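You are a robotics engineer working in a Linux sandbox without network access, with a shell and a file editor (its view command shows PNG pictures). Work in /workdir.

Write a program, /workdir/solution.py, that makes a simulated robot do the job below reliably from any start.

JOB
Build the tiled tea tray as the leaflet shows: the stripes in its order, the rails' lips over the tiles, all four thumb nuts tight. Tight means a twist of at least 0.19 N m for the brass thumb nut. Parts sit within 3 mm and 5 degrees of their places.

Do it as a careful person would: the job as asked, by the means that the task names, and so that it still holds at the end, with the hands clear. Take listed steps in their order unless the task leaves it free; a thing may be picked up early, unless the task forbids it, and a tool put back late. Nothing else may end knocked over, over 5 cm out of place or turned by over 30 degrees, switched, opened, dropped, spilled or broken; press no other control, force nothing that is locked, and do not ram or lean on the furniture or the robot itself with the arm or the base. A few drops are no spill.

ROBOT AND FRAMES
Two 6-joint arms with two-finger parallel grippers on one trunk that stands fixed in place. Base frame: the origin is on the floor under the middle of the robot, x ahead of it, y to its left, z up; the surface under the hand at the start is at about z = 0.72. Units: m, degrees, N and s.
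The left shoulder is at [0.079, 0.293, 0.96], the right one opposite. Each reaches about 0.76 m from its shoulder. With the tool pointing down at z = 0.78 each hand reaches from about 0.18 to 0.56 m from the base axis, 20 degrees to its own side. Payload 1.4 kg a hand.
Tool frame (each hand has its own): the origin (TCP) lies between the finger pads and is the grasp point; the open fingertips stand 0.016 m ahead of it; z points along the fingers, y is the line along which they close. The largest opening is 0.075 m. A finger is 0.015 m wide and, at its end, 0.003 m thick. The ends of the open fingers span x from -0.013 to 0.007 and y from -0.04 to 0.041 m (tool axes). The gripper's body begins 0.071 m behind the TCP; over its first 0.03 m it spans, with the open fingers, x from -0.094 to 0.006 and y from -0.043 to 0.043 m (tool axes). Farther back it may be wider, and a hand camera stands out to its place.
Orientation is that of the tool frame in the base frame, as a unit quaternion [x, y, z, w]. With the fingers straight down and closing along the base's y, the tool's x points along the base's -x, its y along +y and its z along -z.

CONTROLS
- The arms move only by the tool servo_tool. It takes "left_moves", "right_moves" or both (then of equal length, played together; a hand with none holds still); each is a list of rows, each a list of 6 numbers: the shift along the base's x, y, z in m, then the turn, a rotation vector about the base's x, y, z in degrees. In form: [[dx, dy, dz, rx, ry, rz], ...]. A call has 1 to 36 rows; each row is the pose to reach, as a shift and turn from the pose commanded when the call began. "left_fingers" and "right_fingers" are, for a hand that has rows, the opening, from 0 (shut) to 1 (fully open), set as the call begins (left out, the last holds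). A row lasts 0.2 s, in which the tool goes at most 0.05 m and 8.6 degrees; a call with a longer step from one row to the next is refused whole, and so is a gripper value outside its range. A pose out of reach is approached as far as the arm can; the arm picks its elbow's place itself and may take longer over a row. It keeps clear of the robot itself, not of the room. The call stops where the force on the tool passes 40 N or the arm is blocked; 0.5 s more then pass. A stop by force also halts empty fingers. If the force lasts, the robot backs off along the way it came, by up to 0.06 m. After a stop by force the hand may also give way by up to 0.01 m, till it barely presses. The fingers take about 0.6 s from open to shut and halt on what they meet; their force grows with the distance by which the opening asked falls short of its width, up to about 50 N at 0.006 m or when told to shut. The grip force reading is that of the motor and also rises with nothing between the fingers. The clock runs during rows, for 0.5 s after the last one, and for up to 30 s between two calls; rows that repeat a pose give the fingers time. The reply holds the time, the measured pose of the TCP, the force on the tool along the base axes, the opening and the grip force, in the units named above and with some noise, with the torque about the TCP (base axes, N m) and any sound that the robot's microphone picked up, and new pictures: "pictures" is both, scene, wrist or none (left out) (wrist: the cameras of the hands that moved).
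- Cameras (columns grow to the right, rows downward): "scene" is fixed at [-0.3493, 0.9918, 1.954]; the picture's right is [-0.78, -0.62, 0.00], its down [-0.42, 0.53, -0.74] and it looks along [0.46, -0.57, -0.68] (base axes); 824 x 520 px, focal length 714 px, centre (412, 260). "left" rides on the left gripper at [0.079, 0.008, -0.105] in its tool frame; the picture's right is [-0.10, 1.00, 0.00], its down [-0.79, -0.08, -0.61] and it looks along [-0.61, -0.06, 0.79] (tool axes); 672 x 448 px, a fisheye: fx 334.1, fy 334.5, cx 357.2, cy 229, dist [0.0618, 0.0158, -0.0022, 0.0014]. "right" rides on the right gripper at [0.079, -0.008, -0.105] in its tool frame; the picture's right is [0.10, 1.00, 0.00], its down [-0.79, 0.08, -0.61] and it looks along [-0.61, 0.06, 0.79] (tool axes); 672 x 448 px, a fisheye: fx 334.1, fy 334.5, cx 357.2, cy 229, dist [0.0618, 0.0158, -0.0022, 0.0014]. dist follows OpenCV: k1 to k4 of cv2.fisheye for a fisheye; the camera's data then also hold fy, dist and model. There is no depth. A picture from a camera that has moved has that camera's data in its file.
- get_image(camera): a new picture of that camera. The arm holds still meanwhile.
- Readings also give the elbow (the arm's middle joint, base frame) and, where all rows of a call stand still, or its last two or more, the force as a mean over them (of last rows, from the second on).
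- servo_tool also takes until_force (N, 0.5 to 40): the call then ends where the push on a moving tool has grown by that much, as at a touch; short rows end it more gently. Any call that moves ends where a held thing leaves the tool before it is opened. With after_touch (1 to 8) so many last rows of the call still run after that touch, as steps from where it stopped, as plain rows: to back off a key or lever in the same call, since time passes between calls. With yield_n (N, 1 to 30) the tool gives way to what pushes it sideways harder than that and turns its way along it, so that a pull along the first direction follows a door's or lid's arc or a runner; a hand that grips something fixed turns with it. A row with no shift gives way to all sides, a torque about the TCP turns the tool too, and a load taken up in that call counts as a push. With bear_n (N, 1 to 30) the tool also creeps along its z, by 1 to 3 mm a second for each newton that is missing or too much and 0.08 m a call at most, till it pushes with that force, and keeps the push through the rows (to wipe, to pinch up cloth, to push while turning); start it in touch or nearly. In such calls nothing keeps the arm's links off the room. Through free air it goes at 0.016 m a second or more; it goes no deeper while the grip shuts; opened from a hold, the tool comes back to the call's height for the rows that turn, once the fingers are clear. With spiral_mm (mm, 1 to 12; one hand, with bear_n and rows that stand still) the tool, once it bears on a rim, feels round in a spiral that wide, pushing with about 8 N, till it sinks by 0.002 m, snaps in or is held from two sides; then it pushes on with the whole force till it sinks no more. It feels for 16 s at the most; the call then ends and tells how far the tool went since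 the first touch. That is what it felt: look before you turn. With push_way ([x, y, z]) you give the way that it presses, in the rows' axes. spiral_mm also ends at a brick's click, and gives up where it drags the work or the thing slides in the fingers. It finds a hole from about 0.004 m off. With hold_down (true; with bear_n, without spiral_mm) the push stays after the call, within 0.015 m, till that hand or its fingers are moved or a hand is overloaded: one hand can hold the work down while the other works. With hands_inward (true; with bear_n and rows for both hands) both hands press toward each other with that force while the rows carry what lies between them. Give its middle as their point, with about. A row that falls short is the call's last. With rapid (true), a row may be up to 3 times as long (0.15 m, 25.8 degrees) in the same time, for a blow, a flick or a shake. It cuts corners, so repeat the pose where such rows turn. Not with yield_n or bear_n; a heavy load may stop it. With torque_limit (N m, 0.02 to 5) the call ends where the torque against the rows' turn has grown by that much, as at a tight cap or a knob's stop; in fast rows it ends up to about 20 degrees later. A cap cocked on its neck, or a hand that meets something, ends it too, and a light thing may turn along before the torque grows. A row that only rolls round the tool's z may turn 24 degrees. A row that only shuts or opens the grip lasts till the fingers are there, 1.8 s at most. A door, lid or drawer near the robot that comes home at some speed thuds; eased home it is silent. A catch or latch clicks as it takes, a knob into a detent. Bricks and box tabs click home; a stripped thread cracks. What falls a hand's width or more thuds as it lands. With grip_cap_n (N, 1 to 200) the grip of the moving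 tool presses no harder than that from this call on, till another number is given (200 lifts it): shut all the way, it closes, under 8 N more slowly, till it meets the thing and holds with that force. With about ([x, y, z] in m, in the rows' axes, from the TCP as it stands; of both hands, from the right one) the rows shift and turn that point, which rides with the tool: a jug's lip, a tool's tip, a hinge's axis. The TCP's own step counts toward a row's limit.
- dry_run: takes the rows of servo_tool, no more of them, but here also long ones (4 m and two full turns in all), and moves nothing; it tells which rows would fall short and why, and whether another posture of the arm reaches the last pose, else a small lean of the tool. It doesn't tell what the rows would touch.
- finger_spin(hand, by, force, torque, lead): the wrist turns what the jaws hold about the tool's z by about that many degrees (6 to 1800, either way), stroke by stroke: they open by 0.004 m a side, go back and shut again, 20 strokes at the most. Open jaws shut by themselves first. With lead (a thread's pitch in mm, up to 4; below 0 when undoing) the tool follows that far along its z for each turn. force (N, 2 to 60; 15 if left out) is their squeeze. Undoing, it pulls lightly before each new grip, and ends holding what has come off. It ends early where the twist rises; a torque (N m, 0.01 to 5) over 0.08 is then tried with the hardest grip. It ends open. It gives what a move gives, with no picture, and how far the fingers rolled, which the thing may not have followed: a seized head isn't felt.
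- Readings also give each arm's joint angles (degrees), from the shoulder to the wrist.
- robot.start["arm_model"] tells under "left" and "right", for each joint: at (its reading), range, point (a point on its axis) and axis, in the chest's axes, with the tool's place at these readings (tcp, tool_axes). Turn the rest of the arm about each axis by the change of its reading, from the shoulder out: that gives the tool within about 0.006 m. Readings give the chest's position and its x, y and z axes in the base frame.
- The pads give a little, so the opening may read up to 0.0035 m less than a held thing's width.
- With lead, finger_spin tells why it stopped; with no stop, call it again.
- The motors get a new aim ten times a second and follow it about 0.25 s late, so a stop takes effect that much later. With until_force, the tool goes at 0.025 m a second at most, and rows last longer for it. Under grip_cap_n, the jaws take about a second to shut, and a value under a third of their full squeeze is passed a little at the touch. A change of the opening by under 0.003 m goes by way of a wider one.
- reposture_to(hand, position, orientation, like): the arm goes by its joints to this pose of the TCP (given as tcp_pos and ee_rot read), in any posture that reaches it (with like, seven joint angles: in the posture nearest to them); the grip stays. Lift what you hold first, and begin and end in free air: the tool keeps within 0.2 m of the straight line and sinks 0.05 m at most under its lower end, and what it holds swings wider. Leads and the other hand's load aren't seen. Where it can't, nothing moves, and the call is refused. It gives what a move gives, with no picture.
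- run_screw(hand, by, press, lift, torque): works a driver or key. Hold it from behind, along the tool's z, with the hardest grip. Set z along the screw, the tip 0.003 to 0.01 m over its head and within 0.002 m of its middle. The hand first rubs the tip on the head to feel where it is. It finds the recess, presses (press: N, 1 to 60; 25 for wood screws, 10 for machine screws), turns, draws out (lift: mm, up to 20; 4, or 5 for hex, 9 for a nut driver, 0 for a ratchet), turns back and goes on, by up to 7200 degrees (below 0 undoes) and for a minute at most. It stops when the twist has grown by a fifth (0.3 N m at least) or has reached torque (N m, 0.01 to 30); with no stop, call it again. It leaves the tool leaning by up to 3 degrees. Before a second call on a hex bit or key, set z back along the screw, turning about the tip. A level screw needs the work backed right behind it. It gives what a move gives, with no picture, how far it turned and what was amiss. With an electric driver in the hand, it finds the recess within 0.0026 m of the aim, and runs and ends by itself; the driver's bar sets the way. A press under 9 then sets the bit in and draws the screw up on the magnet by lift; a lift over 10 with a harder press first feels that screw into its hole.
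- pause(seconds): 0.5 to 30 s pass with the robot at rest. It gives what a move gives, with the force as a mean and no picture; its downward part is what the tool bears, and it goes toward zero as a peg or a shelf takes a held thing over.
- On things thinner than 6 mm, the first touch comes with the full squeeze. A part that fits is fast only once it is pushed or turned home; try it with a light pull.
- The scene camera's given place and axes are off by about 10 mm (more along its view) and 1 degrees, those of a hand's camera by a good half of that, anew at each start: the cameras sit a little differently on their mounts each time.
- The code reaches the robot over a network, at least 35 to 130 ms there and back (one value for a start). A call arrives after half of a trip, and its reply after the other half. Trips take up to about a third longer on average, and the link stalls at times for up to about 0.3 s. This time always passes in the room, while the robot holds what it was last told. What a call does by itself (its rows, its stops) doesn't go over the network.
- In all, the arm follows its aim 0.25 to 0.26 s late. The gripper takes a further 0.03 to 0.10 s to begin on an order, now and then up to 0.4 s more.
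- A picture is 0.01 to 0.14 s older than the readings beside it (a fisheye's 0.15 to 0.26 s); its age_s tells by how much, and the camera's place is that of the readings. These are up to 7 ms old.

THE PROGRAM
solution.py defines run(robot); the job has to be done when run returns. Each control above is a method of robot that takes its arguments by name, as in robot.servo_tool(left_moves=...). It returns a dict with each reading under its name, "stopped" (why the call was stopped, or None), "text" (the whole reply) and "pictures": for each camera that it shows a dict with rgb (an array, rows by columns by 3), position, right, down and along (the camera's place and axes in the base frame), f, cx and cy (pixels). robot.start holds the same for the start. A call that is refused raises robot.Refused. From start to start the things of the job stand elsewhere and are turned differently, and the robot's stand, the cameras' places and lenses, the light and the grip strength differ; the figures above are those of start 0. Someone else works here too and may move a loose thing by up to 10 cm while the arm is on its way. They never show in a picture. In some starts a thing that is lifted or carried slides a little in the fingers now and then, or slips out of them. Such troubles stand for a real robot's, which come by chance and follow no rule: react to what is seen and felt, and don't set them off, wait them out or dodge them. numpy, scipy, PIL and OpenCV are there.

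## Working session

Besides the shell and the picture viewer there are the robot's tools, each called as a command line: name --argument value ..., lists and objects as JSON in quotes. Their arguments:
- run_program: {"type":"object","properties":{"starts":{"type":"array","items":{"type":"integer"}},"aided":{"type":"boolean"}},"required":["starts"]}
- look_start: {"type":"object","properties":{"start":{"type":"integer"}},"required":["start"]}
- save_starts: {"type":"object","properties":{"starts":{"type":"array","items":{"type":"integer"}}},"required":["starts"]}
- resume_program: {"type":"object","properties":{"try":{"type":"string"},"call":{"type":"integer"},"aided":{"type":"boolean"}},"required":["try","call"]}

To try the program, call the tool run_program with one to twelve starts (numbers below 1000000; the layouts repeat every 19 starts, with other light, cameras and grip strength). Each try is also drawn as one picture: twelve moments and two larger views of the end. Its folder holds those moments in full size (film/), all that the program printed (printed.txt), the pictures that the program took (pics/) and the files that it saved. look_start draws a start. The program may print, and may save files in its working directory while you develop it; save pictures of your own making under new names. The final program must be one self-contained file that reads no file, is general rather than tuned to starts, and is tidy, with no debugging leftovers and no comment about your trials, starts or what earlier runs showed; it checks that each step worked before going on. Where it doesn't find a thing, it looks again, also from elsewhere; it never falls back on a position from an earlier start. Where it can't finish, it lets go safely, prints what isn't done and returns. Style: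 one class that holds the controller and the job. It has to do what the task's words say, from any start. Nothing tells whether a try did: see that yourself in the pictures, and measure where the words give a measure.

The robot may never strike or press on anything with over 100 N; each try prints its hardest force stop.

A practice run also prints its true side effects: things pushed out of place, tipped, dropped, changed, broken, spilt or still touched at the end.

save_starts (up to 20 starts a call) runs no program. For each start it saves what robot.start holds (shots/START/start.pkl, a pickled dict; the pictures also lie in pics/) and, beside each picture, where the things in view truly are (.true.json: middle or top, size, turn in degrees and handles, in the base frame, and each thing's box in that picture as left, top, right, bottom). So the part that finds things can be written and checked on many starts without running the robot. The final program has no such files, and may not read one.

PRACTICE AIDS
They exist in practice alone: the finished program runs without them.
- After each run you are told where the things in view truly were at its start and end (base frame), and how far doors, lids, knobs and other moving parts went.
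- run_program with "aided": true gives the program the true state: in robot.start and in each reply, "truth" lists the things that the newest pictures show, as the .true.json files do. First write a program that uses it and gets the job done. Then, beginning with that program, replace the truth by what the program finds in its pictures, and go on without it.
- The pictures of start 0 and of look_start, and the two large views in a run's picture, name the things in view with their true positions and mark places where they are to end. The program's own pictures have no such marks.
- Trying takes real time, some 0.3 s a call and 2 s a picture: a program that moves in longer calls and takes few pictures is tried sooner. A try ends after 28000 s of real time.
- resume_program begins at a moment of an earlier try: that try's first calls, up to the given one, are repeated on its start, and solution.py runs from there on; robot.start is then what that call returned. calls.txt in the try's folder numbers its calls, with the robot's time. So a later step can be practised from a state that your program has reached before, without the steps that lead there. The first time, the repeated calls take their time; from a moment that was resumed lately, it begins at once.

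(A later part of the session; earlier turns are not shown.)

```bash
cd /workdir; awk '$1>=237 && $1<=245' runs/009_start45/log.txt | cut -c1-190;  awk '$1>=31 && $1<=43' runs/009_start54/log.txt | grep -v "line_up" | cut -c1-190; python w/v.py 009_start45 238 243 009_start54 32 42 009_start41 85 99 -s 1.15 -c 2
```

```text
 237  566.3    . r [427.8 -229.3 753.1 -4.8] lag [-0.1 -1.4 0.3 0.2 0.0 -0.1] F [-1.7 0.4 0.1] gap 38.6    
 238  567.4    . r [428.4 -228.0 754.0 -4.7] lag [0.3 -0.7 0.2 0.3 -0.1 0.2] F [-0.6 -0.1 -1.4] gap 38.6    
 239  568.8    . r [428.4 -228.1 754.0 -4.7] lag [0.3 -0.8 0.2 0.3 -0.1 0.2] F [-0.7 0.9 -0.2] gap 27.3    
 239  568.8 gripped rail gap 27.30 of 28.00
 240  570.1    . r [427.6 -228.3 766.8 -4.6] lag [-0.9 -0.2 -2.1 -0.1 0.4 -0.0] F [0.7 -0.6 -1.6] gap 27.3    
 241  575.0    . r [535.7 -87.9 806.3 85.9] lag [-1.7 -1.1 -1.7 -0.3 0.6 -0.2] F [-4.6 -2.6 -1.7] gap 27.3   PIC 
 241  575.0 look [-2.2 -1.4 -1.6 0.3 0.3 -0.1] fix [-2.2 -1.4 -1.6] board 0:0.53/1 1:0.27/20 4:0.51/5 held 0.57 [-102.5 2.6 25.7] [-0.0 -7.3 0.0]
 241  575.0 line_up [-1.6 3.7 3.9 0.9 -0.8 -0.4]
 242  576.5    . r [542.5 -84.3 805.5 86.4] lag [1.1 0.6 0.1 0.1 -0.2 -0.3] F [-5.7 -3.5 -0.5] gap 27.3   PIC 
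 242  576.5 board slid [3.4 1.6 0.0 -0.0 -0.0 0.1]
 242  576.5 look [1.2 0.9 0.2 0.0 0.2 0.1] fix [-1.0 -0.5 -1.4] board 0:0.73/1 1:0.28/23 4:0.46/3 held 0.61 [-102.5 2.7 25.8] [-0.0 -7.2 -0.0]
 242  576.5 line_up [1.5 -1.9 2.6 -0.6 -0.5 0.0]
 243  578.0    . r [540.4 -84.9 801.5 86.5] lag [0.7 1.3 -2.2 0.2 -0.0 -0.1] F [-1.3 -0.6 -1.3] gap 27.3   PIC 
 243  578.0 look [-1.1 -0.8 -0.6 -0.0 -0.0 -0.1] fix [-2.2 -1.2 -2.0] board 0:0.83/1 1:0.29/20 4:0.50/4 held 0.63 [-102.5 2.7 25.8] [-0.0 -7.2 -0.0]
 243  578.0 line_up [0.0 1.8 -2.5 0.1 -0.2 0.2]
 244  579.4    . r [541.5 -85.7 805.6 86.6] lag [0.4 0.5 -0.9 -0.1 -0.1 0.1] F [-6.9 -3.8 0.4] gap 27.3   PIC 
 244  579.4 board slid [3.0 2.0 0.0 -0.0 -0.0 0.2]
 244  579.4 look [1.3 0.7 0.9 0.1 -0.3 0.0] fix [-0.9 -0.6 -1.2] board 0:0.78/1 1:0.25/21 4:0.57/5 held 0.63 [-102.4 2.6 25.6] [-0.0 -7.2 -0.0]
 244  579.4 line_up [-1.8 1.5 2.1 -0.4 0.1 0.2]
 245  581.3    . r [544.2 -84.2 802.6 86.6] lag [0.0 0.0 0.0 0.0 0.0 0.0] F [4.3 2.1 0.6] gap 27.3 stopped in row 2 (right hand): the force on the tool passed its limit at 40 N (the readings
 245  581.3 TROUBLE 14 the right hand was stopped
  31  141.0    . r [448.5 -332.2 749.8 1.7] lag [-0.9 0.5 -0.6 0.3 0.1 -0.1] F [4.1 0.2 -1.3] gap 39.2    
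  32  142.0    . r [451.5 -332.1 753.7 1.7] lag [0.4 0.4 1.5 0.3 0.1 0.1] F [-4.2 -0.1 1.4] gap 39.2    
  33  143.3    . r [451.8 -332.1 753.4 1.7] lag [0.7 0.4 1.2 0.3 0.0 0.1] F [-1.5 0.0 1.9] gap 27.4    
  33  143.3 gripped rail gap 27.40 of 28.00
  34  144.5    . r [451.7 -332.0 767.8 1.7] lag [-0.1 0.1 -0.6 -0.0 0.3 0.0] F [0.0 0.2 -2.0] gap 27.4    
  35  149.3    . r [392.4 -181.7 806.8 91.8] lag [-1.1 0.6 0.6 -0.1 -0.1 -0.3] F [0.8 -0.2 0.1] gap 27.4   PIC 
  35  149.3 look [-1.4 -0.1 -0.2 0.2 -0.1 -0.0] fix [-1.4 -0.1 -0.2] board 0:0.88/39 2:0.91/2 3:0.94/3 4:0.76/14 held 0.64 [-79.4 2.8 26.6] [-0.0 -0.5 -0.4]
  36  150.4    . r [395.0 -183.4 799.3 91.8] lag [-0.8 0.2 0.1 -0.2 0.1 -0.2] F [-0.4 1.0 1.1] gap 27.4   PIC 
  36  150.4 look [-0.4 0.1 0.3 0.0 0.1 0.3] fix [-1.8 0.1 0.1] board 0:0.89/37 2:0.96/1 3:0.93/2 4:0.74/14 held 0.62 [-79.2 2.8 26.6] [-0.0 -0.0 -0.4]
  37  151.6    . r [395.4 -182.9 799.4 91.8] lag [-0.4 0.5 0.2 -0.3 0.1 0.1] F [0.8 0.7 0.6] gap 27.4   PIC 
  37  151.6 look [0.3 -1.3 0.0 0.2 -0.0 -0.2] fix [-1.5 -1.3 0.1] board 0:0.89/37 2:0.95/1 3:0.94/1 4:0.74/14 held 0.65 [-79.2 2.8 26.5] [-0.0 0.1 -0.3]
  38  152.7    . r [395.4 -182.9 799.4 91.8] lag [0.4 -0.7 0.3 -0.0 0.2 0.3] F [0.7 -0.2 0.2] gap 27.4   PIC 
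  38  152.7 look [0.1 -0.4 0.0 0.1 0.1 0.1] fix [-1.3 -1.6 0.1] board 0:0.89/37 2:0.94/1 3:0.93/1 4:0.77/14 held 0.64 [-79.2 2.8 26.5] [-0.0 -0.1 -0.3]
  39  153.8    . r [393.3 -180.6 799.0 91.1] lag [-0.9 0.1 0.0 0.1 0.0 -0.1] F [-0.8 0.0 0.1] gap 27.4   PIC 
  39  153.8 look [0.4 -0.3 0.1 0.1 0.2 0.1] fix [-0.9 -1.9 0.3] board 0:0.89/37 2:0.94/1 3:0.93/2 4:0.75/14 held 0.63 [-79.2 2.8 26.6] [-0.0 -0.1 -0.3]
  40  155.0    . r [395.1 -180.3 798.8 91.1] lag [0.1 0.9 -0.4 0.2 0.1 -0.3] F [-1.4 -0.7 -0.4] gap 27.4   PIC 
  40  155.0 look [-0.4 -0.2 0.5 0.2 -0.0 0.1] fix [-1.4 -2.0 0.7] board 0:0.89/37 2:0.94/1 3:0.92/1 4:0.76/14 held 0.58 [-79.2 2.8 26.6] [-0.0 -0.0 -0.3]
  41  156.1    . r [394.9 -179.8 798.9 91.3] lag [0.5 2.1 -0.2 0.5 0.1 -0.3] F [0.2 -0.2 0.4] gap 27.4   PIC 
  41  156.1 board slid [0.9 3.0 -0.0 -0.0 -0.0 -0.4]
  41  156.1 look [1.1 1.2 0.2 0.1 0.2 -0.4] fix [-0.3 -0.9 1.0] board 0:0.89/37 2:0.93/1 3:0.94/1 4:0.74/14 held 0.60 [-79.2 2.8 26.5] [-0.0 -0.0 -0.3]
  42  158.0    . r [394.5 -179.0 796.7 91.5] lag [0.7 1.1 3.4 0.1 -0.1 0.1] F [-1.8 -0.2 8.2] gap 27.4   PIC 
  42  158.0 look [0.3 0.2 1.2 0.1 -0.0 0.1] fix [0.0 -0.7 2.2] board 0:0.89/37 2:0.94/1 3:0.95/1 4:0.76/14 held 0.58 [-79.1 2.7 26.8] [0.0 0.2 -0.3]
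  42  158.0 THREAD 2.00 [1.3 -0.5 4.8 -0.1 -0.4 0.2] ends [3.8 5.8]
  43  159.7    . r [394.6 -180.6 795.9 91.3] lag [1.0 -0.3 7.6 -0.3 -0.1 0.1] F [1.8 1.2 16.7] gap 27.4   PIC 
  43  159.7 look [0.1 1.2 1.1 0.0 -0.0 0.3] fix [0.1 0.5 3.3] board 0:0.89/37 2:0.94/1 3:0.93/1 4:0.78/14 held 0.58 [-79.1 2.7 26.8] [-0.0 0.5 -0.3]
  43  159.7 THREAD 6.00 [0.8 -0.4 8.7 -0.1 -0.0 0.4] ends [8.6 8.7]Traceback (most recent call last):
  File "/workdir/w/v.py", line 24, in <module>
    else: im=cv2.resize(list(R[n][2]['pictures'].values())[0]['rgb'][...,::-1],None,fx=scale,fy=scale,interpolation=cv2.INTER_CUBIC)
                        ~~~~~~~~~~~~~~~~~~~~~~~~~~~~~~~~~~^^^
IndexError: list index out of range
```

View /workdir/w/a.png

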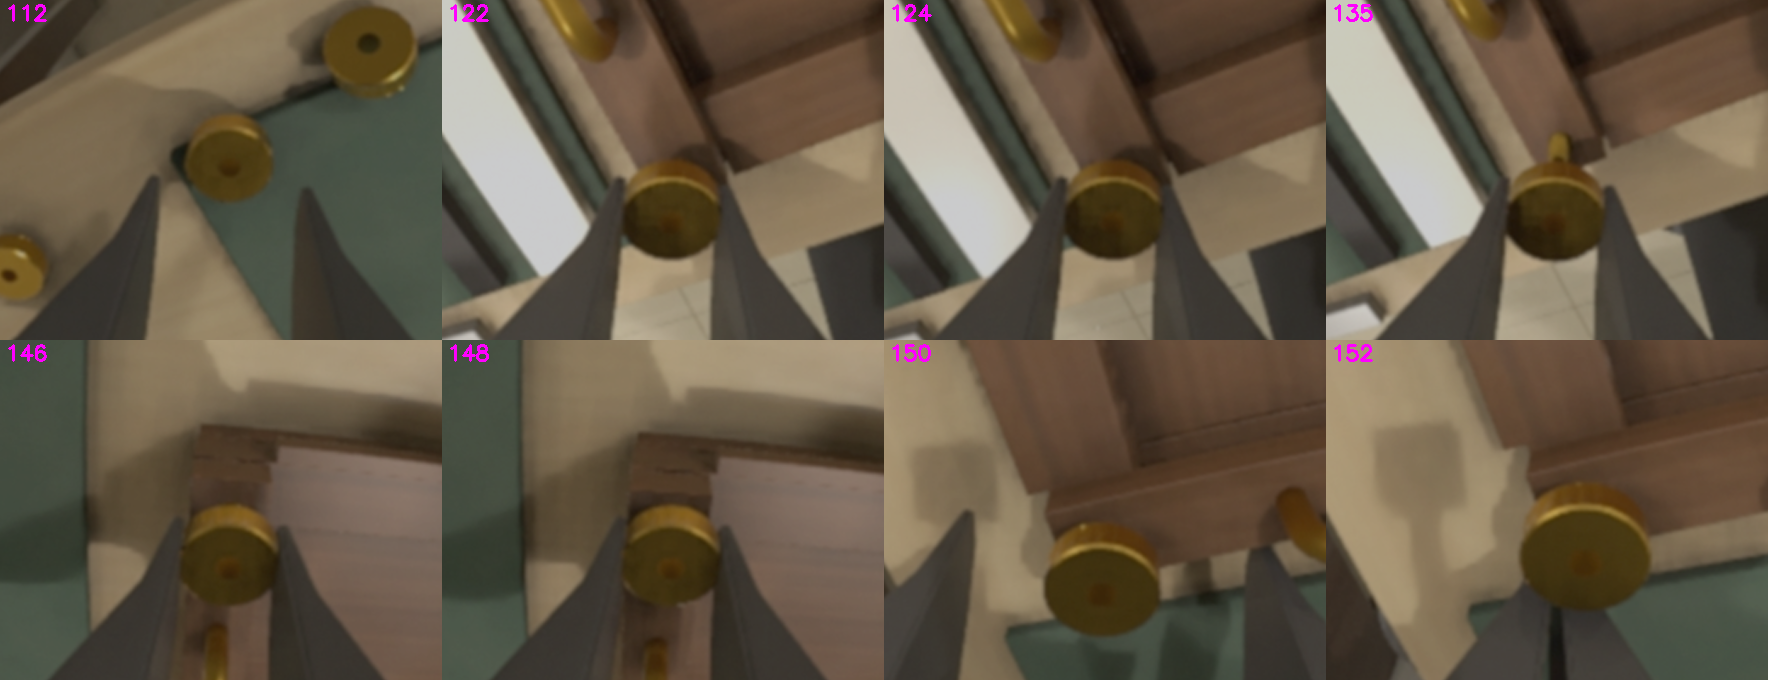

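```bash
cd /workdir && wc -l src/*.py && ls runs w
```

```text
   88 src/a_geometry.py
   93 src/b_kit.py
  339 src/c_vision.py
  105 src/d_arm.py
  332 src/e_search.py
  100 src/e_touch.py
  258 src/f_controller.py
  260 src/g_handling.py
  188 src/h_job.py
  101 src/z_dev.py
 1864 total
runs:
002_start7
003_start0
004_start0
004_start13
004_start6
004_start7
005_start19
005_start20
005_start24
005_start31
005_start34
005_start36
006_start13
006_start18
006_start7
007_start18
007_start6
008_start18
008_start4
008_start6
008_start7
009_start40
009_start41
009_start42
009_start45
009_start46
009_start47
009_start48
009_start49
009_start51
009_start54

w:
V.pkl
V2.pkl
V3.pkl
a.png
b.png
b1.py
b2.py
b3.py
ba.py
ba2.py
ba3.py
cal.py
cal2.py
col.py
fing.pkl
fing.py
fing2.py
fit0.py
geo.py
kin.py
lay.py
layouts.txt
lib.py
m0.png
m1.png
m2.png
mock.py
mont.py
ov.py
reach.py
reg.pkl
s1.py
s10.py
s11.py
s12.py
s13.py
s2.py
s3.py
s4.py
s5.py
s6.py
s7.py
s8.py
s9.py
show.py
sv.pkl
t1.py
t2.py
t3.py
t4.py
t5.py
t6.py
t7.py
u1.py
u2.py
u3.py
u4.py
v.py
world0.pkl
world1.pkl
world12.pkl
world15.pkl
world17.pkl
world5.pkl
x1.py
x2.py
x3.py
x4.py
```

```bash
cd /workdir && cat src/a_geometry.py src/b_kit.py src/c_vision.py
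```

```text
"""Builds the tiled tea tray: twelve tiles, two rails, two handle bars and four thumb nuts.

Parts are found and measured by fitting their outlines to the hand cameras' pictures.  The
arms' readings are corrected by a model that is fitted to pictures of the board at the start,
and again locally at every look.  Lengths are in m, angles in rad.
"""
import itertools
from types import SimpleNamespace as Record

import cv2
import numpy as np

MM, DEG = 0.001, np.pi / 180
TABLE = 0.72
SIDES = ('left', 'right')
UP = np.array([0.0, 0.0, 1.0])


# ---------------------------------------------------------------- poses (4 x 4 matrices)

def rigid(shift=(0, 0, 0), turn=(0, 0, 0)):
    pose = np.eye(4)
    pose[:3, :3] = cv2.Rodrigues(np.array(turn, float))[0]
    pose[:3, 3] = shift
    return pose


def flat_pose(x, y, z, yaw):
    return rigid((x, y, z), (0, 0, yaw))


def inverse(pose):
    out = np.eye(4)
    out[:3, :3] = pose[:3, :3].T
    out[:3, 3] = -pose[:3, :3].T @ pose[:3, 3]
    return out


def apply(pose, points):
    return np.asarray(points) @ pose[:3, :3].T + pose[:3, 3]


def nudged(pose, step, pivot=None):
    """The pose shifted by step[:3] and turned by step[3:] about the pivot (its own origin)."""
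    pivot = pose[:3, 3] if pivot is None else pivot
    motion = rigid(turn=step[3:])
    motion[:3, 3] = pivot + step[:3] - motion[:3, :3] @ pivot
    return motion @ pose


def difference(goal, pose):
    """The step with which nudged() takes the pose to the goal."""
    turn = cv2.Rodrigues(goal[:3, :3] @ pose[:3, :3].T)[0].ravel()
    return np.r_[goal[:3, 3] - pose[:3, 3], turn]


def yaw_of(pose):
    return np.arctan2(pose[1, 0], pose[0, 0])


def wrap(angle, period=2 * np.pi):
    return (angle + period / 2) % period - period / 2


def norm(vectors):
    return np.linalg.norm(vectors, axis=-1)


def unit(vectors):
    return vectors / np.maximum(norm(vectors), 1e-12)[..., None]


def without(things, *unwanted):
    return [thing for thing in things if not any(thing is other for other in unwanted)]


def frame(axes, origin):
    """A pose from three roughly orthogonal axes."""
    u, _, vt = np.linalg.svd(np.array(axes, float).T)
    pose = rigid(origin)
    pose[:3, :3] = u @ vt
    return pose


def quaternion_pose(position, quaternion):
    vector, w = np.array(quaternion[:3], float), quaternion[3]
    return rigid(position, unit(vector) * 2 * np.arctan2(norm(vector), w))


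# ---------------------------------------------------------------- the kit
# A part's frame has its origin in the middle of its underside, x along its length and z up.
# Colours are log brightness, pink against green and blue against yellow, relative to the table's wood.

COLOURS = {'walnut': (-0.75, 0.17, -0.02), 'mat': (-0.62, -0.24, 0.11), 'brass': (-0.5, -0.43, -0.9),
           'white': (0.33, 0.04, 0.20), 'beige': (0.08, 0.01, -0.05), 'grey': (-0.02, 0.05, 0.26),
           'black': (-1.05, 0.06, 0.20)}
WIDTHS = {'white': 0.030, 'beige': 0.030, 'grey': 0.016, 'black': 0.016}
STRIPES = ('white', 'grey', 'white', 'black', 'beige', 'black',
           'white', 'grey', 'beige', 'grey', 'white', 'black')  # the leaflet's, left to right
KIT = [('tile', colour) for colour in STRIPES] + [('rail', None)] * 2 + [('bar', None)] * 2 + [('nut', None)] * 4
TILE_LENGTH, TILE_HEIGHT = 0.140, 0.010
POCKET, FLOOR, FRAME_TOP = 0.282, 0.010, 0.013
STUD_U, STUD_V, STUD_TOP, STUD_RADIUS = 0.153, 0.0825, 0.052, 0.0025
STUDS = [(u * STUD_U, v * STUD_V) for u in (-1, 1) for v in (-1, 1)]
RAIL_HEIGHT, BAR_HEIGHT = 0.014, 0.012
NUT_RADIUS, NUT_HEIGHT, NUT_RIM = 0.0128, 0.012, 0.009
MAT_HEIGHT = 0.008


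def polygon(corners, z, drop, colour, group=0):
    """Samples along a face's outline, given anticlockwise, with a wall of that drop below it.

    A row is: point (3), outward normal (3), drop, colour (3), group.  Sides along x are in
    the given group, sides along y in the next."""
    corners, rows = np.array(corners, float), []
    for a, b, wall in zip(corners, np.roll(corners, -1, 0), np.broadcast_to(drop, len(corners))):
        length, way = norm(b - a), unit(b - a)
        if length > 0.008:
            for s in np.linspace(0.0025, length - 0.0025, int(max(5, length / 0.008))):
                rows.append([*(a + s * way), z, way[1], -way[0], 0, wall, *COLOURS[colour],
                             group + (abs(way[1]) > 0.7)])
    return np.array(rows)


def rectangle(half_x, half_y, y=0.0):
    return [(-half_x, y - half_y), (half_x, y - half_y), (half_x, y + half_y), (-half_x, y + half_y)]


def circle(x, y, z, radius, drop, colour, group, count=10):
    """Samples on a rim, as polygon() gives them; a negative radius makes it a hole."""
    return np.array([[x + radius * np.cos(a), y + radius * np.sin(a), z, np.cos(a), np.sin(a), 0,
                      drop, *COLOURS[colour], group] for a in np.arange(count) * 2 * np.pi / count])


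def box(half_x, half_y, low, high, x=0.0, y=0.0):
    return [(x - half_x, y - half_y, low), (x + half_x, y + half_y, high)]


def make_part(kind, colour=None, pose=None):
    """A part of the kit, with its outline (for seeing) and its boxes (for hiding and touching).
    Its play is by how many mm its pose may be off."""
    if kind == 'tile':
        size = (TILE_LENGTH, WIDTHS[colour], TILE_HEIGHT)
        outline = [polygon(rectangle(size[0] / 2, size[1] / 2), size[2], size[2], colour)]
        boxes = [box(size[0] / 2, size[1] / 2, 0, size[2])]
    elif kind == 'rail':
        size, end, lip, side = (0.330, 0.023, RAIL_HEIGHT), 0.165, 0.141, 0.0115
        corners = [(-end, -side), (end, -side), (end, side), (lip, side), (lip, side + 0.005),
                   (-lip, side + 0.005), (-lip, side), (-end, side)]
        drops = np.where(np.arange(8) == 4, 0.006, RAIL_HEIGHT)
        outline = [polygon(corners, RAIL_HEIGHT, drops, 'walnut')]
        outline += [circle(x, 0, RAIL_HEIGHT, -0.00355, 0, 'walnut', 2) for x in (-STUD_U, STUD_U)]
        boxes = [box(end, side, 0, RAIL_HEIGHT), box(lip, 0.0025, 0.008, RAIL_HEIGHT, y=side + 0.0025)]
    elif kind == 'bar':
        size = (0.188, 0.023, BAR_HEIGHT)
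        outline = [polygon(rectangle(0.094, 0.0115), BAR_HEIGHT, BAR_HEIGHT, 'walnut')]
        outline += [circle(x, 0, BAR_HEIGHT, -0.0039, 0, 'walnut', 2) for x in (-STUD_V, STUD_V)]
        boxes = [box(0.094, 0.0115, 0, BAR_HEIGHT), box(0.045, 0.004, 0.033, 0.041)]
        boxes += [box(0.004, 0.004, BAR_HEIGHT, 0.041, x=x) for x in (-0.042, 0.042)]
    elif kind == 'nut':
        size = (2 * NUT_RADIUS, 2 * NUT_RADIUS, NUT_HEIGHT)
        outline = [circle(0, 0, NUT_HEIGHT, NUT_RADIUS, NUT_RIM, 'brass', 0, 24),
                   circle(0, 0, NUT_HEIGHT, -0.0029, 0, 'brass', 1, 8)]
        boxes = [box(x * NUT_RADIUS, y * NUT_RADIUS, 0, NUT_HEIGHT) for x, y in ((0.9, 0.42), (0.42, 0.9), (0.7, 0.7))]
    else:
        size = (0.330, 0.188, FRAME_TOP)
        outline = [polygon(rectangle(0.165, 0.094), FRAME_TOP, FRAME_TOP, 'walnut'),
                   polygon(rectangle(0.035, 0.009, y=-0.056), FLOOR + 0.0002, 0, 'white', 2)]
        boxes = [box(0.165, 0.094, 0, FLOOR)]
        boxes += [box(0.165, 0.0115, 0, FRAME_TOP, y=y) for y in (-STUD_V, STUD_V)]
        boxes += [box(0.012, 0.094, 0, FRAME_TOP, x=x) for x in (-STUD_U, STUD_U)]
        boxes += [box(STUD_RADIUS, STUD_RADIUS, FLOOR, STUD_TOP, x, y) for x, y in STUDS]
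    return Record(kind=kind, colour=colour, size=np.array(size), outline=np.vstack(outline),
                  boxes=np.array(boxes), pose=pose, fitted=False, play=0.0 if kind == 'board' else 1.5)


def stripe_place(index):
    """A tile's pose on the board; the pocket's slack is shared between the gaps and the two ends."""
    widths = [WIDTHS[colour] for colour in STRIPES]
    u = sum(widths[:index]) + widths[index] / 2 - sum(widths) / 2 + (index - 5.5) * 0.3 * MM
    return flat_pose(u, 0, FLOOR, np.pi / 2)

# ---------------------------------------------------------------- pictures

FINGER_Z = np.array([-68, -50, -40, -30, -20, -10, -5, 0, 4, 8, 12, 16]) * MM
FINGER_THICKNESS = np.array([31, 23.7, 19.6, 15.45, 11.25, 7.25, 6.5, 5.6, 4.9, 4.2, 3.5, 2.7]) * MM
FINGER_BACK = -np.array([80, 65, 56.5, 47.4, 38.6, 29.7, 25.1, 20.7, 16.9, 12.2, 7.7, 3.2]) * MM
FINGER_FRONT, TIP = 0.006, 0.016
CONTRAST = np.array([[0.3, 0.4, 0.3], [1.6, -1.6, 0.0], [0.0, -1.2, 1.2]], np.float32)


def camera_pose(picture):
    return frame([picture['right'], picture['down'], picture['along']], picture['position'])


def make_view(picture, pose, wood):
    """A picture with its lens, its camera's pose and the colour that the table has in it."""
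    image = cv2.GaussianBlur(np.asarray(picture['rgb']), (0, 0), 0.6)
    return Record(image=image, wood=np.asarray(wood, np.float32), pose=pose,
                  focal=np.array([picture['f'], picture.get('fy', picture['f'])]),
                  centre=np.array([picture['cx'], picture['cy']]), dist=picture.get('dist'),
                  clear=np.ones(image.shape[:2], np.uint8))


def to_pixels(view, local):
    """Pixels of points given in the camera's frame."""
    if view.dist is None:
        return local[..., :2] / np.maximum(local[..., 2:], 1e-3) * view.focal + view.centre
    radius = np.maximum(np.hypot(local[..., 0], local[..., 1]), 1e-9)
    angle, k = np.minimum(np.arctan2(radius, local[..., 2]), 1.6), view.dist
    square = angle * angle
    bent = angle * (1 + square * (k[0] + square * (k[1] + square * (k[2] + square * k[3]))))
    return local[..., :2] * (bent / radius)[..., None] * view.focal + view.centre


def project(view, points):
    return to_pixels(view, (points - view.pose[:3, 3]) @ view.pose[:3, :3])


def sample(image, pixels, nearest=False):
    """The image's values at any array of pixels; zero outside of it."""
    grid = pixels.astype(np.float32).reshape(len(pixels), -1, 2)
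    values = cv2.remap(image, grid, None, cv2.INTER_NEAREST if nearest else cv2.INTER_LINEAR)
    return values.reshape(pixels.shape[:-1] + image.shape[2:])


def balanced(view, rgb):
    """Colours scaled so that the table's wood is 1 in each channel."""
    return (rgb.astype(np.float32) + 4) / view.wood


def log_colour(rgb):
    logs = np.log(np.maximum(rgb, 0.01))
    return logs @ np.array([[0, 1, 0], [1, -1.7, 0.7], [0, -1, 1]], np.float32).T


def likeness(colour, wanted, spread=(0.7, 0.07, 0.2)):
    """From 0 to 1: how like the wanted log colour these are, in light or in shadow."""
    scaled = (colour - np.asarray(wanted, np.float32)) / np.asarray(spread, np.float32)
    return np.exp(-0.5 * (scaled * scaled).sum(-1))


def mask_hand(view, tool, gap):
    """Marks the pixels that the hand's own fingers and body cover."""
    front = np.full_like(FINGER_Z, FINGER_FRONT)
    hulls = [[(x, y, z) for x in (-0.09, FINGER_FRONT) for y in np.linspace(-0.05, 0.05, 9)
              for z in (-0.066, -0.11)]]
    for side in (-1, 1):
        hulls.append(np.vstack([np.c_[x, side * (gap / 2 + y), FINGER_Z] for x, y in
                                ((front, 0 * front), (FINGER_BACK, 0 * front), (front, FINGER_THICKNESS))]))
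    covered = np.zeros_like(view.clear)
    for hull in hulls:
        pixels = np.round(project(view, apply(tool, hull))).astype(np.int32)
        cv2.fillConvexPoly(covered, cv2.convexHull(pixels), 1)
    covered[[0, -1]] = covered[:, [0, -1]] = 1
    view.clear = 1 - cv2.dilate(covered, np.ones((7, 7), np.uint8))


def mask_part(view, part):
    """Marks the pixels that a part covers."""
    covered = np.zeros_like(view.clear)
    for low, high in part.boxes:
        cuts = np.linspace(low[0], high[0], 2 + int((high[0] - low[0]) / 0.03))
        for ends in zip(cuts, cuts[1:]):
            corners = apply(part.pose, list(itertools.product(ends, (low[1], high[1]), (low[2], high[2]))))
            cv2.fillConvexPoly(covered, cv2.convexHull(np.round(project(view, corners)).astype(np.int32)), 1)
    view.clear = view.clear * (1 - cv2.dilate(covered, np.ones((7, 7), np.uint8)))


def hidden(points, eye, parts):
    """Which of the points lie behind a part's box, as seen from the eye."""
    frames = np.array([inverse(part.pose) for part in parts for _ in part.boxes])
    boxes = np.concatenate([part.boxes for part in parts])
    start = points @ frames[:, :3, :3].transpose(0, 2, 1) + frames[:, None, :3, 3]
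    ray = (frames[:, :3, :3] @ eye + frames[:, :3, 3])[:, None] - start + 1e-9
    low, high = (boxes[:, :1] + 3e-4 - start) / ray, (boxes[:, 1:] - 3e-4 - start) / ray
    enter, leave = np.minimum(low, high).max(-1), np.maximum(low, high).min(-1)
    return ((leave > np.maximum(enter, 0)) & (enter < 1)).any(0)


def visible_outline(view, part, others):
    """The samples of a part's edges that the view shows, in the base frame."""
    rows, eye = part.outline, apply(inverse(part.pose), view.pose[:3, 3])
    top, out, drop = rows[:, :3], rows[:, 3:6], rows[:, 6:7]
    along = np.cross(UP, out)
    across = eye - top - ((eye - top) * along).sum(1)[:, None] * along
    wall = np.maximum(view.focal[0] * drop[:, 0] * (unit(across) * out).sum(1) / norm(eye - top), 0)
    thin, wide = wall < 3, wall >= 3
    points = [top - 0.4 * drop * UP * (thin & (wall > 0))[:, None], (top - drop * UP)[wide]]
    tangents, inward = [along, along[wide]], [-out, np.tile(UP, (wide.sum(), 1))]
    noise = [np.where(thin, 0.4 + 0.3 * wall, 0.5), np.full(wide.sum(), 0.9)]
    colours, groups = [rows[:, 7:10], rows[wide, 7:10]], [rows[:, 10], np.full(wide.sum(), -1)]
    if part.kind == 'board':
        for stud in STUDS:
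            sight = np.r_[eye[:2] - stud, 0]
            if norm(sight) > 0.3 * (eye[2] - STUD_TOP):
                side = np.repeat([[1], [-1]], 7, 0) * unit(np.cross(UP, sight))
                heights = np.tile(np.linspace(FRAME_TOP + 0.004, STUD_TOP - 0.004, 7), 2)
                points.append(np.r_[stud, 0] + heights[:, None] * UP + STUD_RADIUS * side)
                tangents.append(np.tile(UP, (14, 1)))
                inward.append(-side)
                noise.append(np.full(14, 0.5))
                colours.append(np.tile(COLOURS['brass'], (14, 1)))
                groups.append(np.full(14, 4))
    points, turn = apply(part.pose, np.vstack(points)), part.pose[:3, :3].T
    keep = sample(view.clear, project(view, points), True) > 0
    if keep.any():
        keep[keep] = ~hidden(points[keep], view.pose[:3, 3], [part, *others])
    return Record(points=points[keep], tangents=np.vstack(tangents)[keep] @ turn,
                  inward=np.vstack(inward)[keep] @ turn, noise=np.concatenate(noise)[keep],
                  colours=np.vstack(colours)[keep], groups=np.concatenate(groups)[keep])


def find_edges(view, edge, reach):
    """Looks across each sample, by so many pixels, and notes the strongest steps of colour."""
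    offsets = np.vstack([np.zeros(3), np.eye(3) * 1e-4])[:, None]
    pixels, *shifted = project(view, edge.points + offsets)
    slopes = np.stack([(other - pixels) / 1e-4 for other in shifted], -1)
    along = unit(np.einsum('nij,nj->ni', slopes, edge.tangents))
    across = np.c_[-along[:, 1], along[:, 0]]
    slope = np.einsum('ni,nij->nj', across, slopes)
    outward = -np.sign((slope * edge.inward).sum(1))[:, None]
    across, edge.slope = across * outward, slope * outward
    steps = np.arange(-reach - 2.5, reach + 2.6, 0.5)
    line = pixels[:, None] + steps[:, None] * across[:, None]
    profile = sum(balanced(view, sample(view.image, line + k * along[:, None])) for k in (-1.5, 0, 1.5)) / 3
    jump = norm((profile[:, 4:] - profile[:, :-4]) @ CONTRAST.T)
    before, here, after = jump[:, 2:-4], jump[:, 3:-3], jump[:, 4:-2]
    contrast = here / (profile[:, :-10].mean(-1) / 2 + profile[:, 10:].mean(-1) / 2 + 0.15)
    spread = np.where(edge.colours[:, None, 2:] < -0.5, (1.0, 0.3, 0.45), (1.0, 0.09, 0.3))
    own = likeness(log_colour(profile[:, :-10]), edge.colours[:, None], spread)
    strength = (here >= before) * (here > after) * contrast ** 2 / (contrast ** 2 + 0.012)
    strength *= (0.35 + 0.65 * own) * sample(view.clear, line[:, 5:-5], True)
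    place = steps[5:-5] + 0.25 * (after - before) / np.maximum(2 * here - before - after, 1e-9)
    best = np.argsort(-strength, 1)[:, :2 + int(reach) // 3]
    edge.peaks, edge.strength = np.take_along_axis(place, best, 1), np.take_along_axis(strength, best, 1)
    return edge


def measure(view, part, others, reach):
    edge = visible_outline(view, part, others)
    return find_edges(view, edge, reach) if len(edge.points) else None


def response(edge, pivot):
    """How far, in pixels, each sample moves across its edge for a step of nudged()."""
    return np.c_[edge.slope, np.cross(edge.points - pivot, edge.slope)]


def agreement(edge, width, shift=0.0):
    """For each sample: the weight of the best step near it, and where that step lies."""
    weight = edge.strength * np.exp(-0.5 * ((edge.peaks - shift) / width) ** 2)
    best = weight.argmax(1)[:, None]
    return np.take_along_axis(weight, best, 1)[:, 0], np.take_along_axis(edge.peaks, best, 1)[:, 0]


def best_guess(score, size, count=300, rounds=5):
    """Maximises score(guesses, round) over a vector with a standard normal prior, by sampling."""
    random = np.random.default_rng(0)
    guesses = random.normal(size=(3 * count, size)) * random.uniform(0.2, 1.3, (3 * count, 1))
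    for index in range(rounds):
        best = guesses[np.argsort(-score(guesses, index))[:12]]
        jitter = random.normal(size=(count, size)) * (random.random((count, size)) < 0.7)
        guesses = np.vstack([best, best[random.integers(12, size=count)] + jitter * 0.5 * 0.55 ** index])
    return best[0]


def search_step(edges, pivot, freedom, reach):
    """The step, within the freedom (columns of standard deviations), that best meets the edges."""
    moves = np.vstack([response(edge, pivot) for edge in edges]) @ freedom
    grid = np.arange(-reach - 2, reach + 2.1, 0.5)
    rows = np.arange(len(moves)) * len(grid)

    def score(guesses, index):
        width = max(1.0, 0.2 * reach * 0.7 ** index)
        table = np.vstack([(edge.strength[:, :, None] * np.exp(
            -0.5 * ((edge.peaks[:, :, None] - grid) / width) ** 2)).max(1) for edge in edges])
        cells = np.clip((guesses @ moves.T - grid[0]) * 2 + 0.5, 0, len(grid) - 1).astype(int)
        return table.ravel()[cells + rows].sum(1) - 0.4 * (guesses ** 2).sum(1)

    return freedom @ best_guess(score, freedom.shape[1])


def polish(views, parts, free, others=(), widths=(1.6, 1.1, 0.9)):
    """Moves the free views and parts, each given as (thing, freedom, pivot), till the outlines
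    lie on the edges.  Returns the information matrix of the fit."""
    starts = np.cumsum([0] + [freedom.shape[1] for _, freedom, _ in free])
    origins, total = [thing.pose for thing, _, _ in free], np.zeros(starts[-1])
    for width in widths:
        information, pull = np.eye(len(total)), -total
        for view in views:
            for part in parts:
                edge = measure(view, part, [p for p in (*parts, *others) if p is not part], 3)
                if edge is None:
                    continue
                weight, offset = agreement(edge, width)
                weight = weight / (edge.noise ** 2 * 2)
                rows = np.zeros((len(weight), len(total)))
                for (thing, freedom, pivot), start in zip(free, starts):
                    if thing is view or thing is part:
                        sign = -1 if thing is view else 1
                        rows[:, start:start + freedom.shape[1]] = sign * response(edge, pivot) @ freedom
                information += rows.T @ (rows * weight[:, None])
                pull += rows.T @ (weight * offset)
        total = total + np.linalg.solve(information, pull)
        for (thing, freedom, pivot), origin, start in zip(free, origins, starts):
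            thing.pose = nudged(origin, freedom @ total[start:start + freedom.shape[1]], pivot)
    return information


def freedom_of(*deviations, axes=np.eye(3)):
    """Columns for the shifts (mm) and turns (degrees) that are not zero, along the given axes."""
    scaled = np.kron(np.eye(2), axes[:3, :3]) * np.array(deviations) * np.repeat([MM, DEG], 3)
    return scaled[:, np.array(deviations) > 0]


def support(views, part, others=(), width=1.3):
    """How well each group of a part's edges is seen where it is expected: {group: (share, count)}."""
    edges = [edge for edge in (measure(view, part, others, 3) for view in views) if edge]
    if not edges:
        return {}
    weight = np.concatenate([agreement(edge, width * edge.noise[:, None] / 0.45)[0] for edge in edges])
    groups = np.concatenate([edge.groups for edge in edges])
    return {int(g): (weight[groups == g].mean(), int((groups == g).sum())) for g in np.unique(groups) if g >= 0}


def wood_colour(picture):
    """The table's colour in a picture: the commonest bright, warm colour."""
    rgb = np.asarray(picture['rgb'], np.float32)[::3, ::3].reshape(-1, 3) + 4
    colour = log_colour(rgb)
    warm = (np.abs(colour[:, 2] + 0.37) < 0.17) & (np.abs(colour[:, 1] + 0.07) < 0.13)
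    warm &= colour[:, 0] > np.percentile(colour[warm, 0], 80) - 0.3
    return np.median(rgb[warm], 0)


def ground_grid(low, high, z, step):
    xs, ys = np.arange(low[0], high[0], step), np.arange(low[1], high[1], step)
    return np.stack(np.broadcast_arrays(xs[:, None], ys[None, :], z), -1)


def walnut_in(colour):
    return likeness(colour, COLOURS['walnut'], (0.8, 0.07, 0.28))


def lock_on_board(view, board, freedom):
    """Moves a view that may be far off, till the board lies on the walnut patch nearest to it.
    Returns the information matrix of the view's pose and how well the board's edges then show."""
    patches = (walnut_in(log_colour(balanced(view, cv2.GaussianBlur(view.image, (0, 0), 1.2)))) > 0.3).astype(np.uint8) * view.clear
    patches = cv2.connectedComponents(cv2.morphologyEx(patches, cv2.MORPH_OPEN, np.ones((5, 5))))[1]
    inner = apply(board.pose, ground_grid((-0.15, -0.08), (0.151, 0.081), FLOOR, 0.01))
    hits = np.bincount(sample(patches.astype(np.float32), project(view, inner), True).astype(int).ravel())
    if len(hits) < 2:
        return None, 0.0
    patch = (patches == 1 + hits[1:].argmax()).astype(np.uint8)
    patch = cv2.fillConvexPoly(patch, cv2.convexHull(cv2.findNonZero(patch)), 1)
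    border = (patch - cv2.erode(patch, np.ones((3, 3)))) * cv2.erode(view.clear, np.ones((13, 13)))
    inward = cv2.distanceTransform(1 - border, cv2.DIST_L2, 5) * (2.0 * patch - 1).astype(np.float32)
    origin, pivot, total = view.pose, view.pose[:3, 3].copy(), np.zeros(freedom.shape[1])
    for width in (40, 40, 30, 20, 14, 10, 7, 5, 4, 3):
        edge = measure(view, board, [], 1)
        if edge is None:
            return None, 0.0
        offset = sample(inward, project(view, edge.points))
        weight = np.isin(edge.groups, (0, 1)) / (width ** 2 + offset ** 2)
        rows = -response(edge, pivot) @ freedom
        total += np.linalg.solve(np.eye(len(total)) + rows.T @ (rows * weight[:, None]),
                                 rows.T @ (weight * offset) - total)
        view.pose = nudged(origin, freedom @ total, pivot)
    edge, middle = measure(view, board, [], 7), board.pose[:3, 3]
    if edge is None:
        return None, 0.0
    view.pose = nudged(view.pose, -search_step([edge], middle, freedom_of(2, 2, 2, 0.7, 0.7, 0.4), 7), middle)
    freedom = freedom_of(10, 10, 10, 3, 3, 3)
    information = polish([view], [board], [(view, freedom, view.pose[:3, 3].copy())], widths=(2, 1.5, 1.1, 0.9))
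    shares = [share for share, _ in support([view], board).values()]
    scale = np.linalg.inv(freedom)
    return scale.T @ information @ scale, np.mean(shares) if len(shares) > 3 else 0.0


def finger_outline(gap):
    """The edges of the open fingers that their camera sees, in the tool's frame."""
    points, tangents, inward = [], [], []
    for side in (-1, 1):
        z = np.linspace(-0.048, 0.0145, 40)
        thickness, back = np.interp(z, FINGER_Z, FINGER_THICKNESS), np.interp(z, FINGER_Z, FINGER_BACK)
        curves = [(np.c_[np.full(40, FINGER_FRONT), side * (gap / 2 + thickness), z], (0, -side, 0)),
                  (np.c_[back, side * (gap / 2 - 0.0004 + 0.0554 * (TIP - z)), z][6:], (1, 0, 0)),
                  (np.array([(FINGER_FRONT, side * (gap / 2 + y), TIP) for y in np.linspace(0.001, 0.002, 5)]),
                   (0, 0, -1))]
        for curve, way in curves:
            points.append(curve)
            tangents.append(unit(np.gradient(curve, axis=0)))
            inward.append(np.tile(way, (len(curve), 1)))
    points = np.vstack(points)
    return Record(points=points, tangents=np.vstack(tangents), inward=np.vstack(inward),
                  colours=np.tile((-1.7, 0.04, 0.2), (len(points), 1)))


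def fit_mount(view, gap):
    """The camera's true pose in the tool's frame.  The view is a mean of pictures with open
    fingers, and its pose the nominal mount."""
    edge, nominal = finger_outline(gap), view.pose
    shade = cv2.GaussianBlur(np.clip(np.log(balanced(view, view.image)[..., 0]), -1.7, -0.7), (0, 0), 2)
    inside, outside = (edge.points + d * edge.inward for d in (0.0015, -0.0025))
    shifts = np.eye(3) * 0.008

    def score(guesses, _):
        moved = (guesses @ shifts)[:, None]
        step = sample(shade, project(view, outside - moved)) - sample(shade, project(view, inside - moved))
        return step.sum(1) - 0.5 * (guesses ** 2).sum(1)

    freedom = freedom_of(10, 10, 10, 0.5, 0.5, 0.5)
    total = np.r_[best_guess(score, 3, 400, 6) @ shifts / 0.010, 0, 0, 0]
    for width in (4, 3, 2, 1.5, 1, 1):
        view.pose = nudged(nominal, freedom @ total)
        weight, offset = agreement(find_edges(view, edge, 2 * width + 1), width)
        rows = -response(edge, view.pose[:3, 3]) @ freedom
        total += np.linalg.solve(np.eye(6) + rows.T @ (rows * weight[:, None]), rows.T @ (weight * offset) - total)
    return nudged(nominal, freedom @ total), weight.mean()
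```

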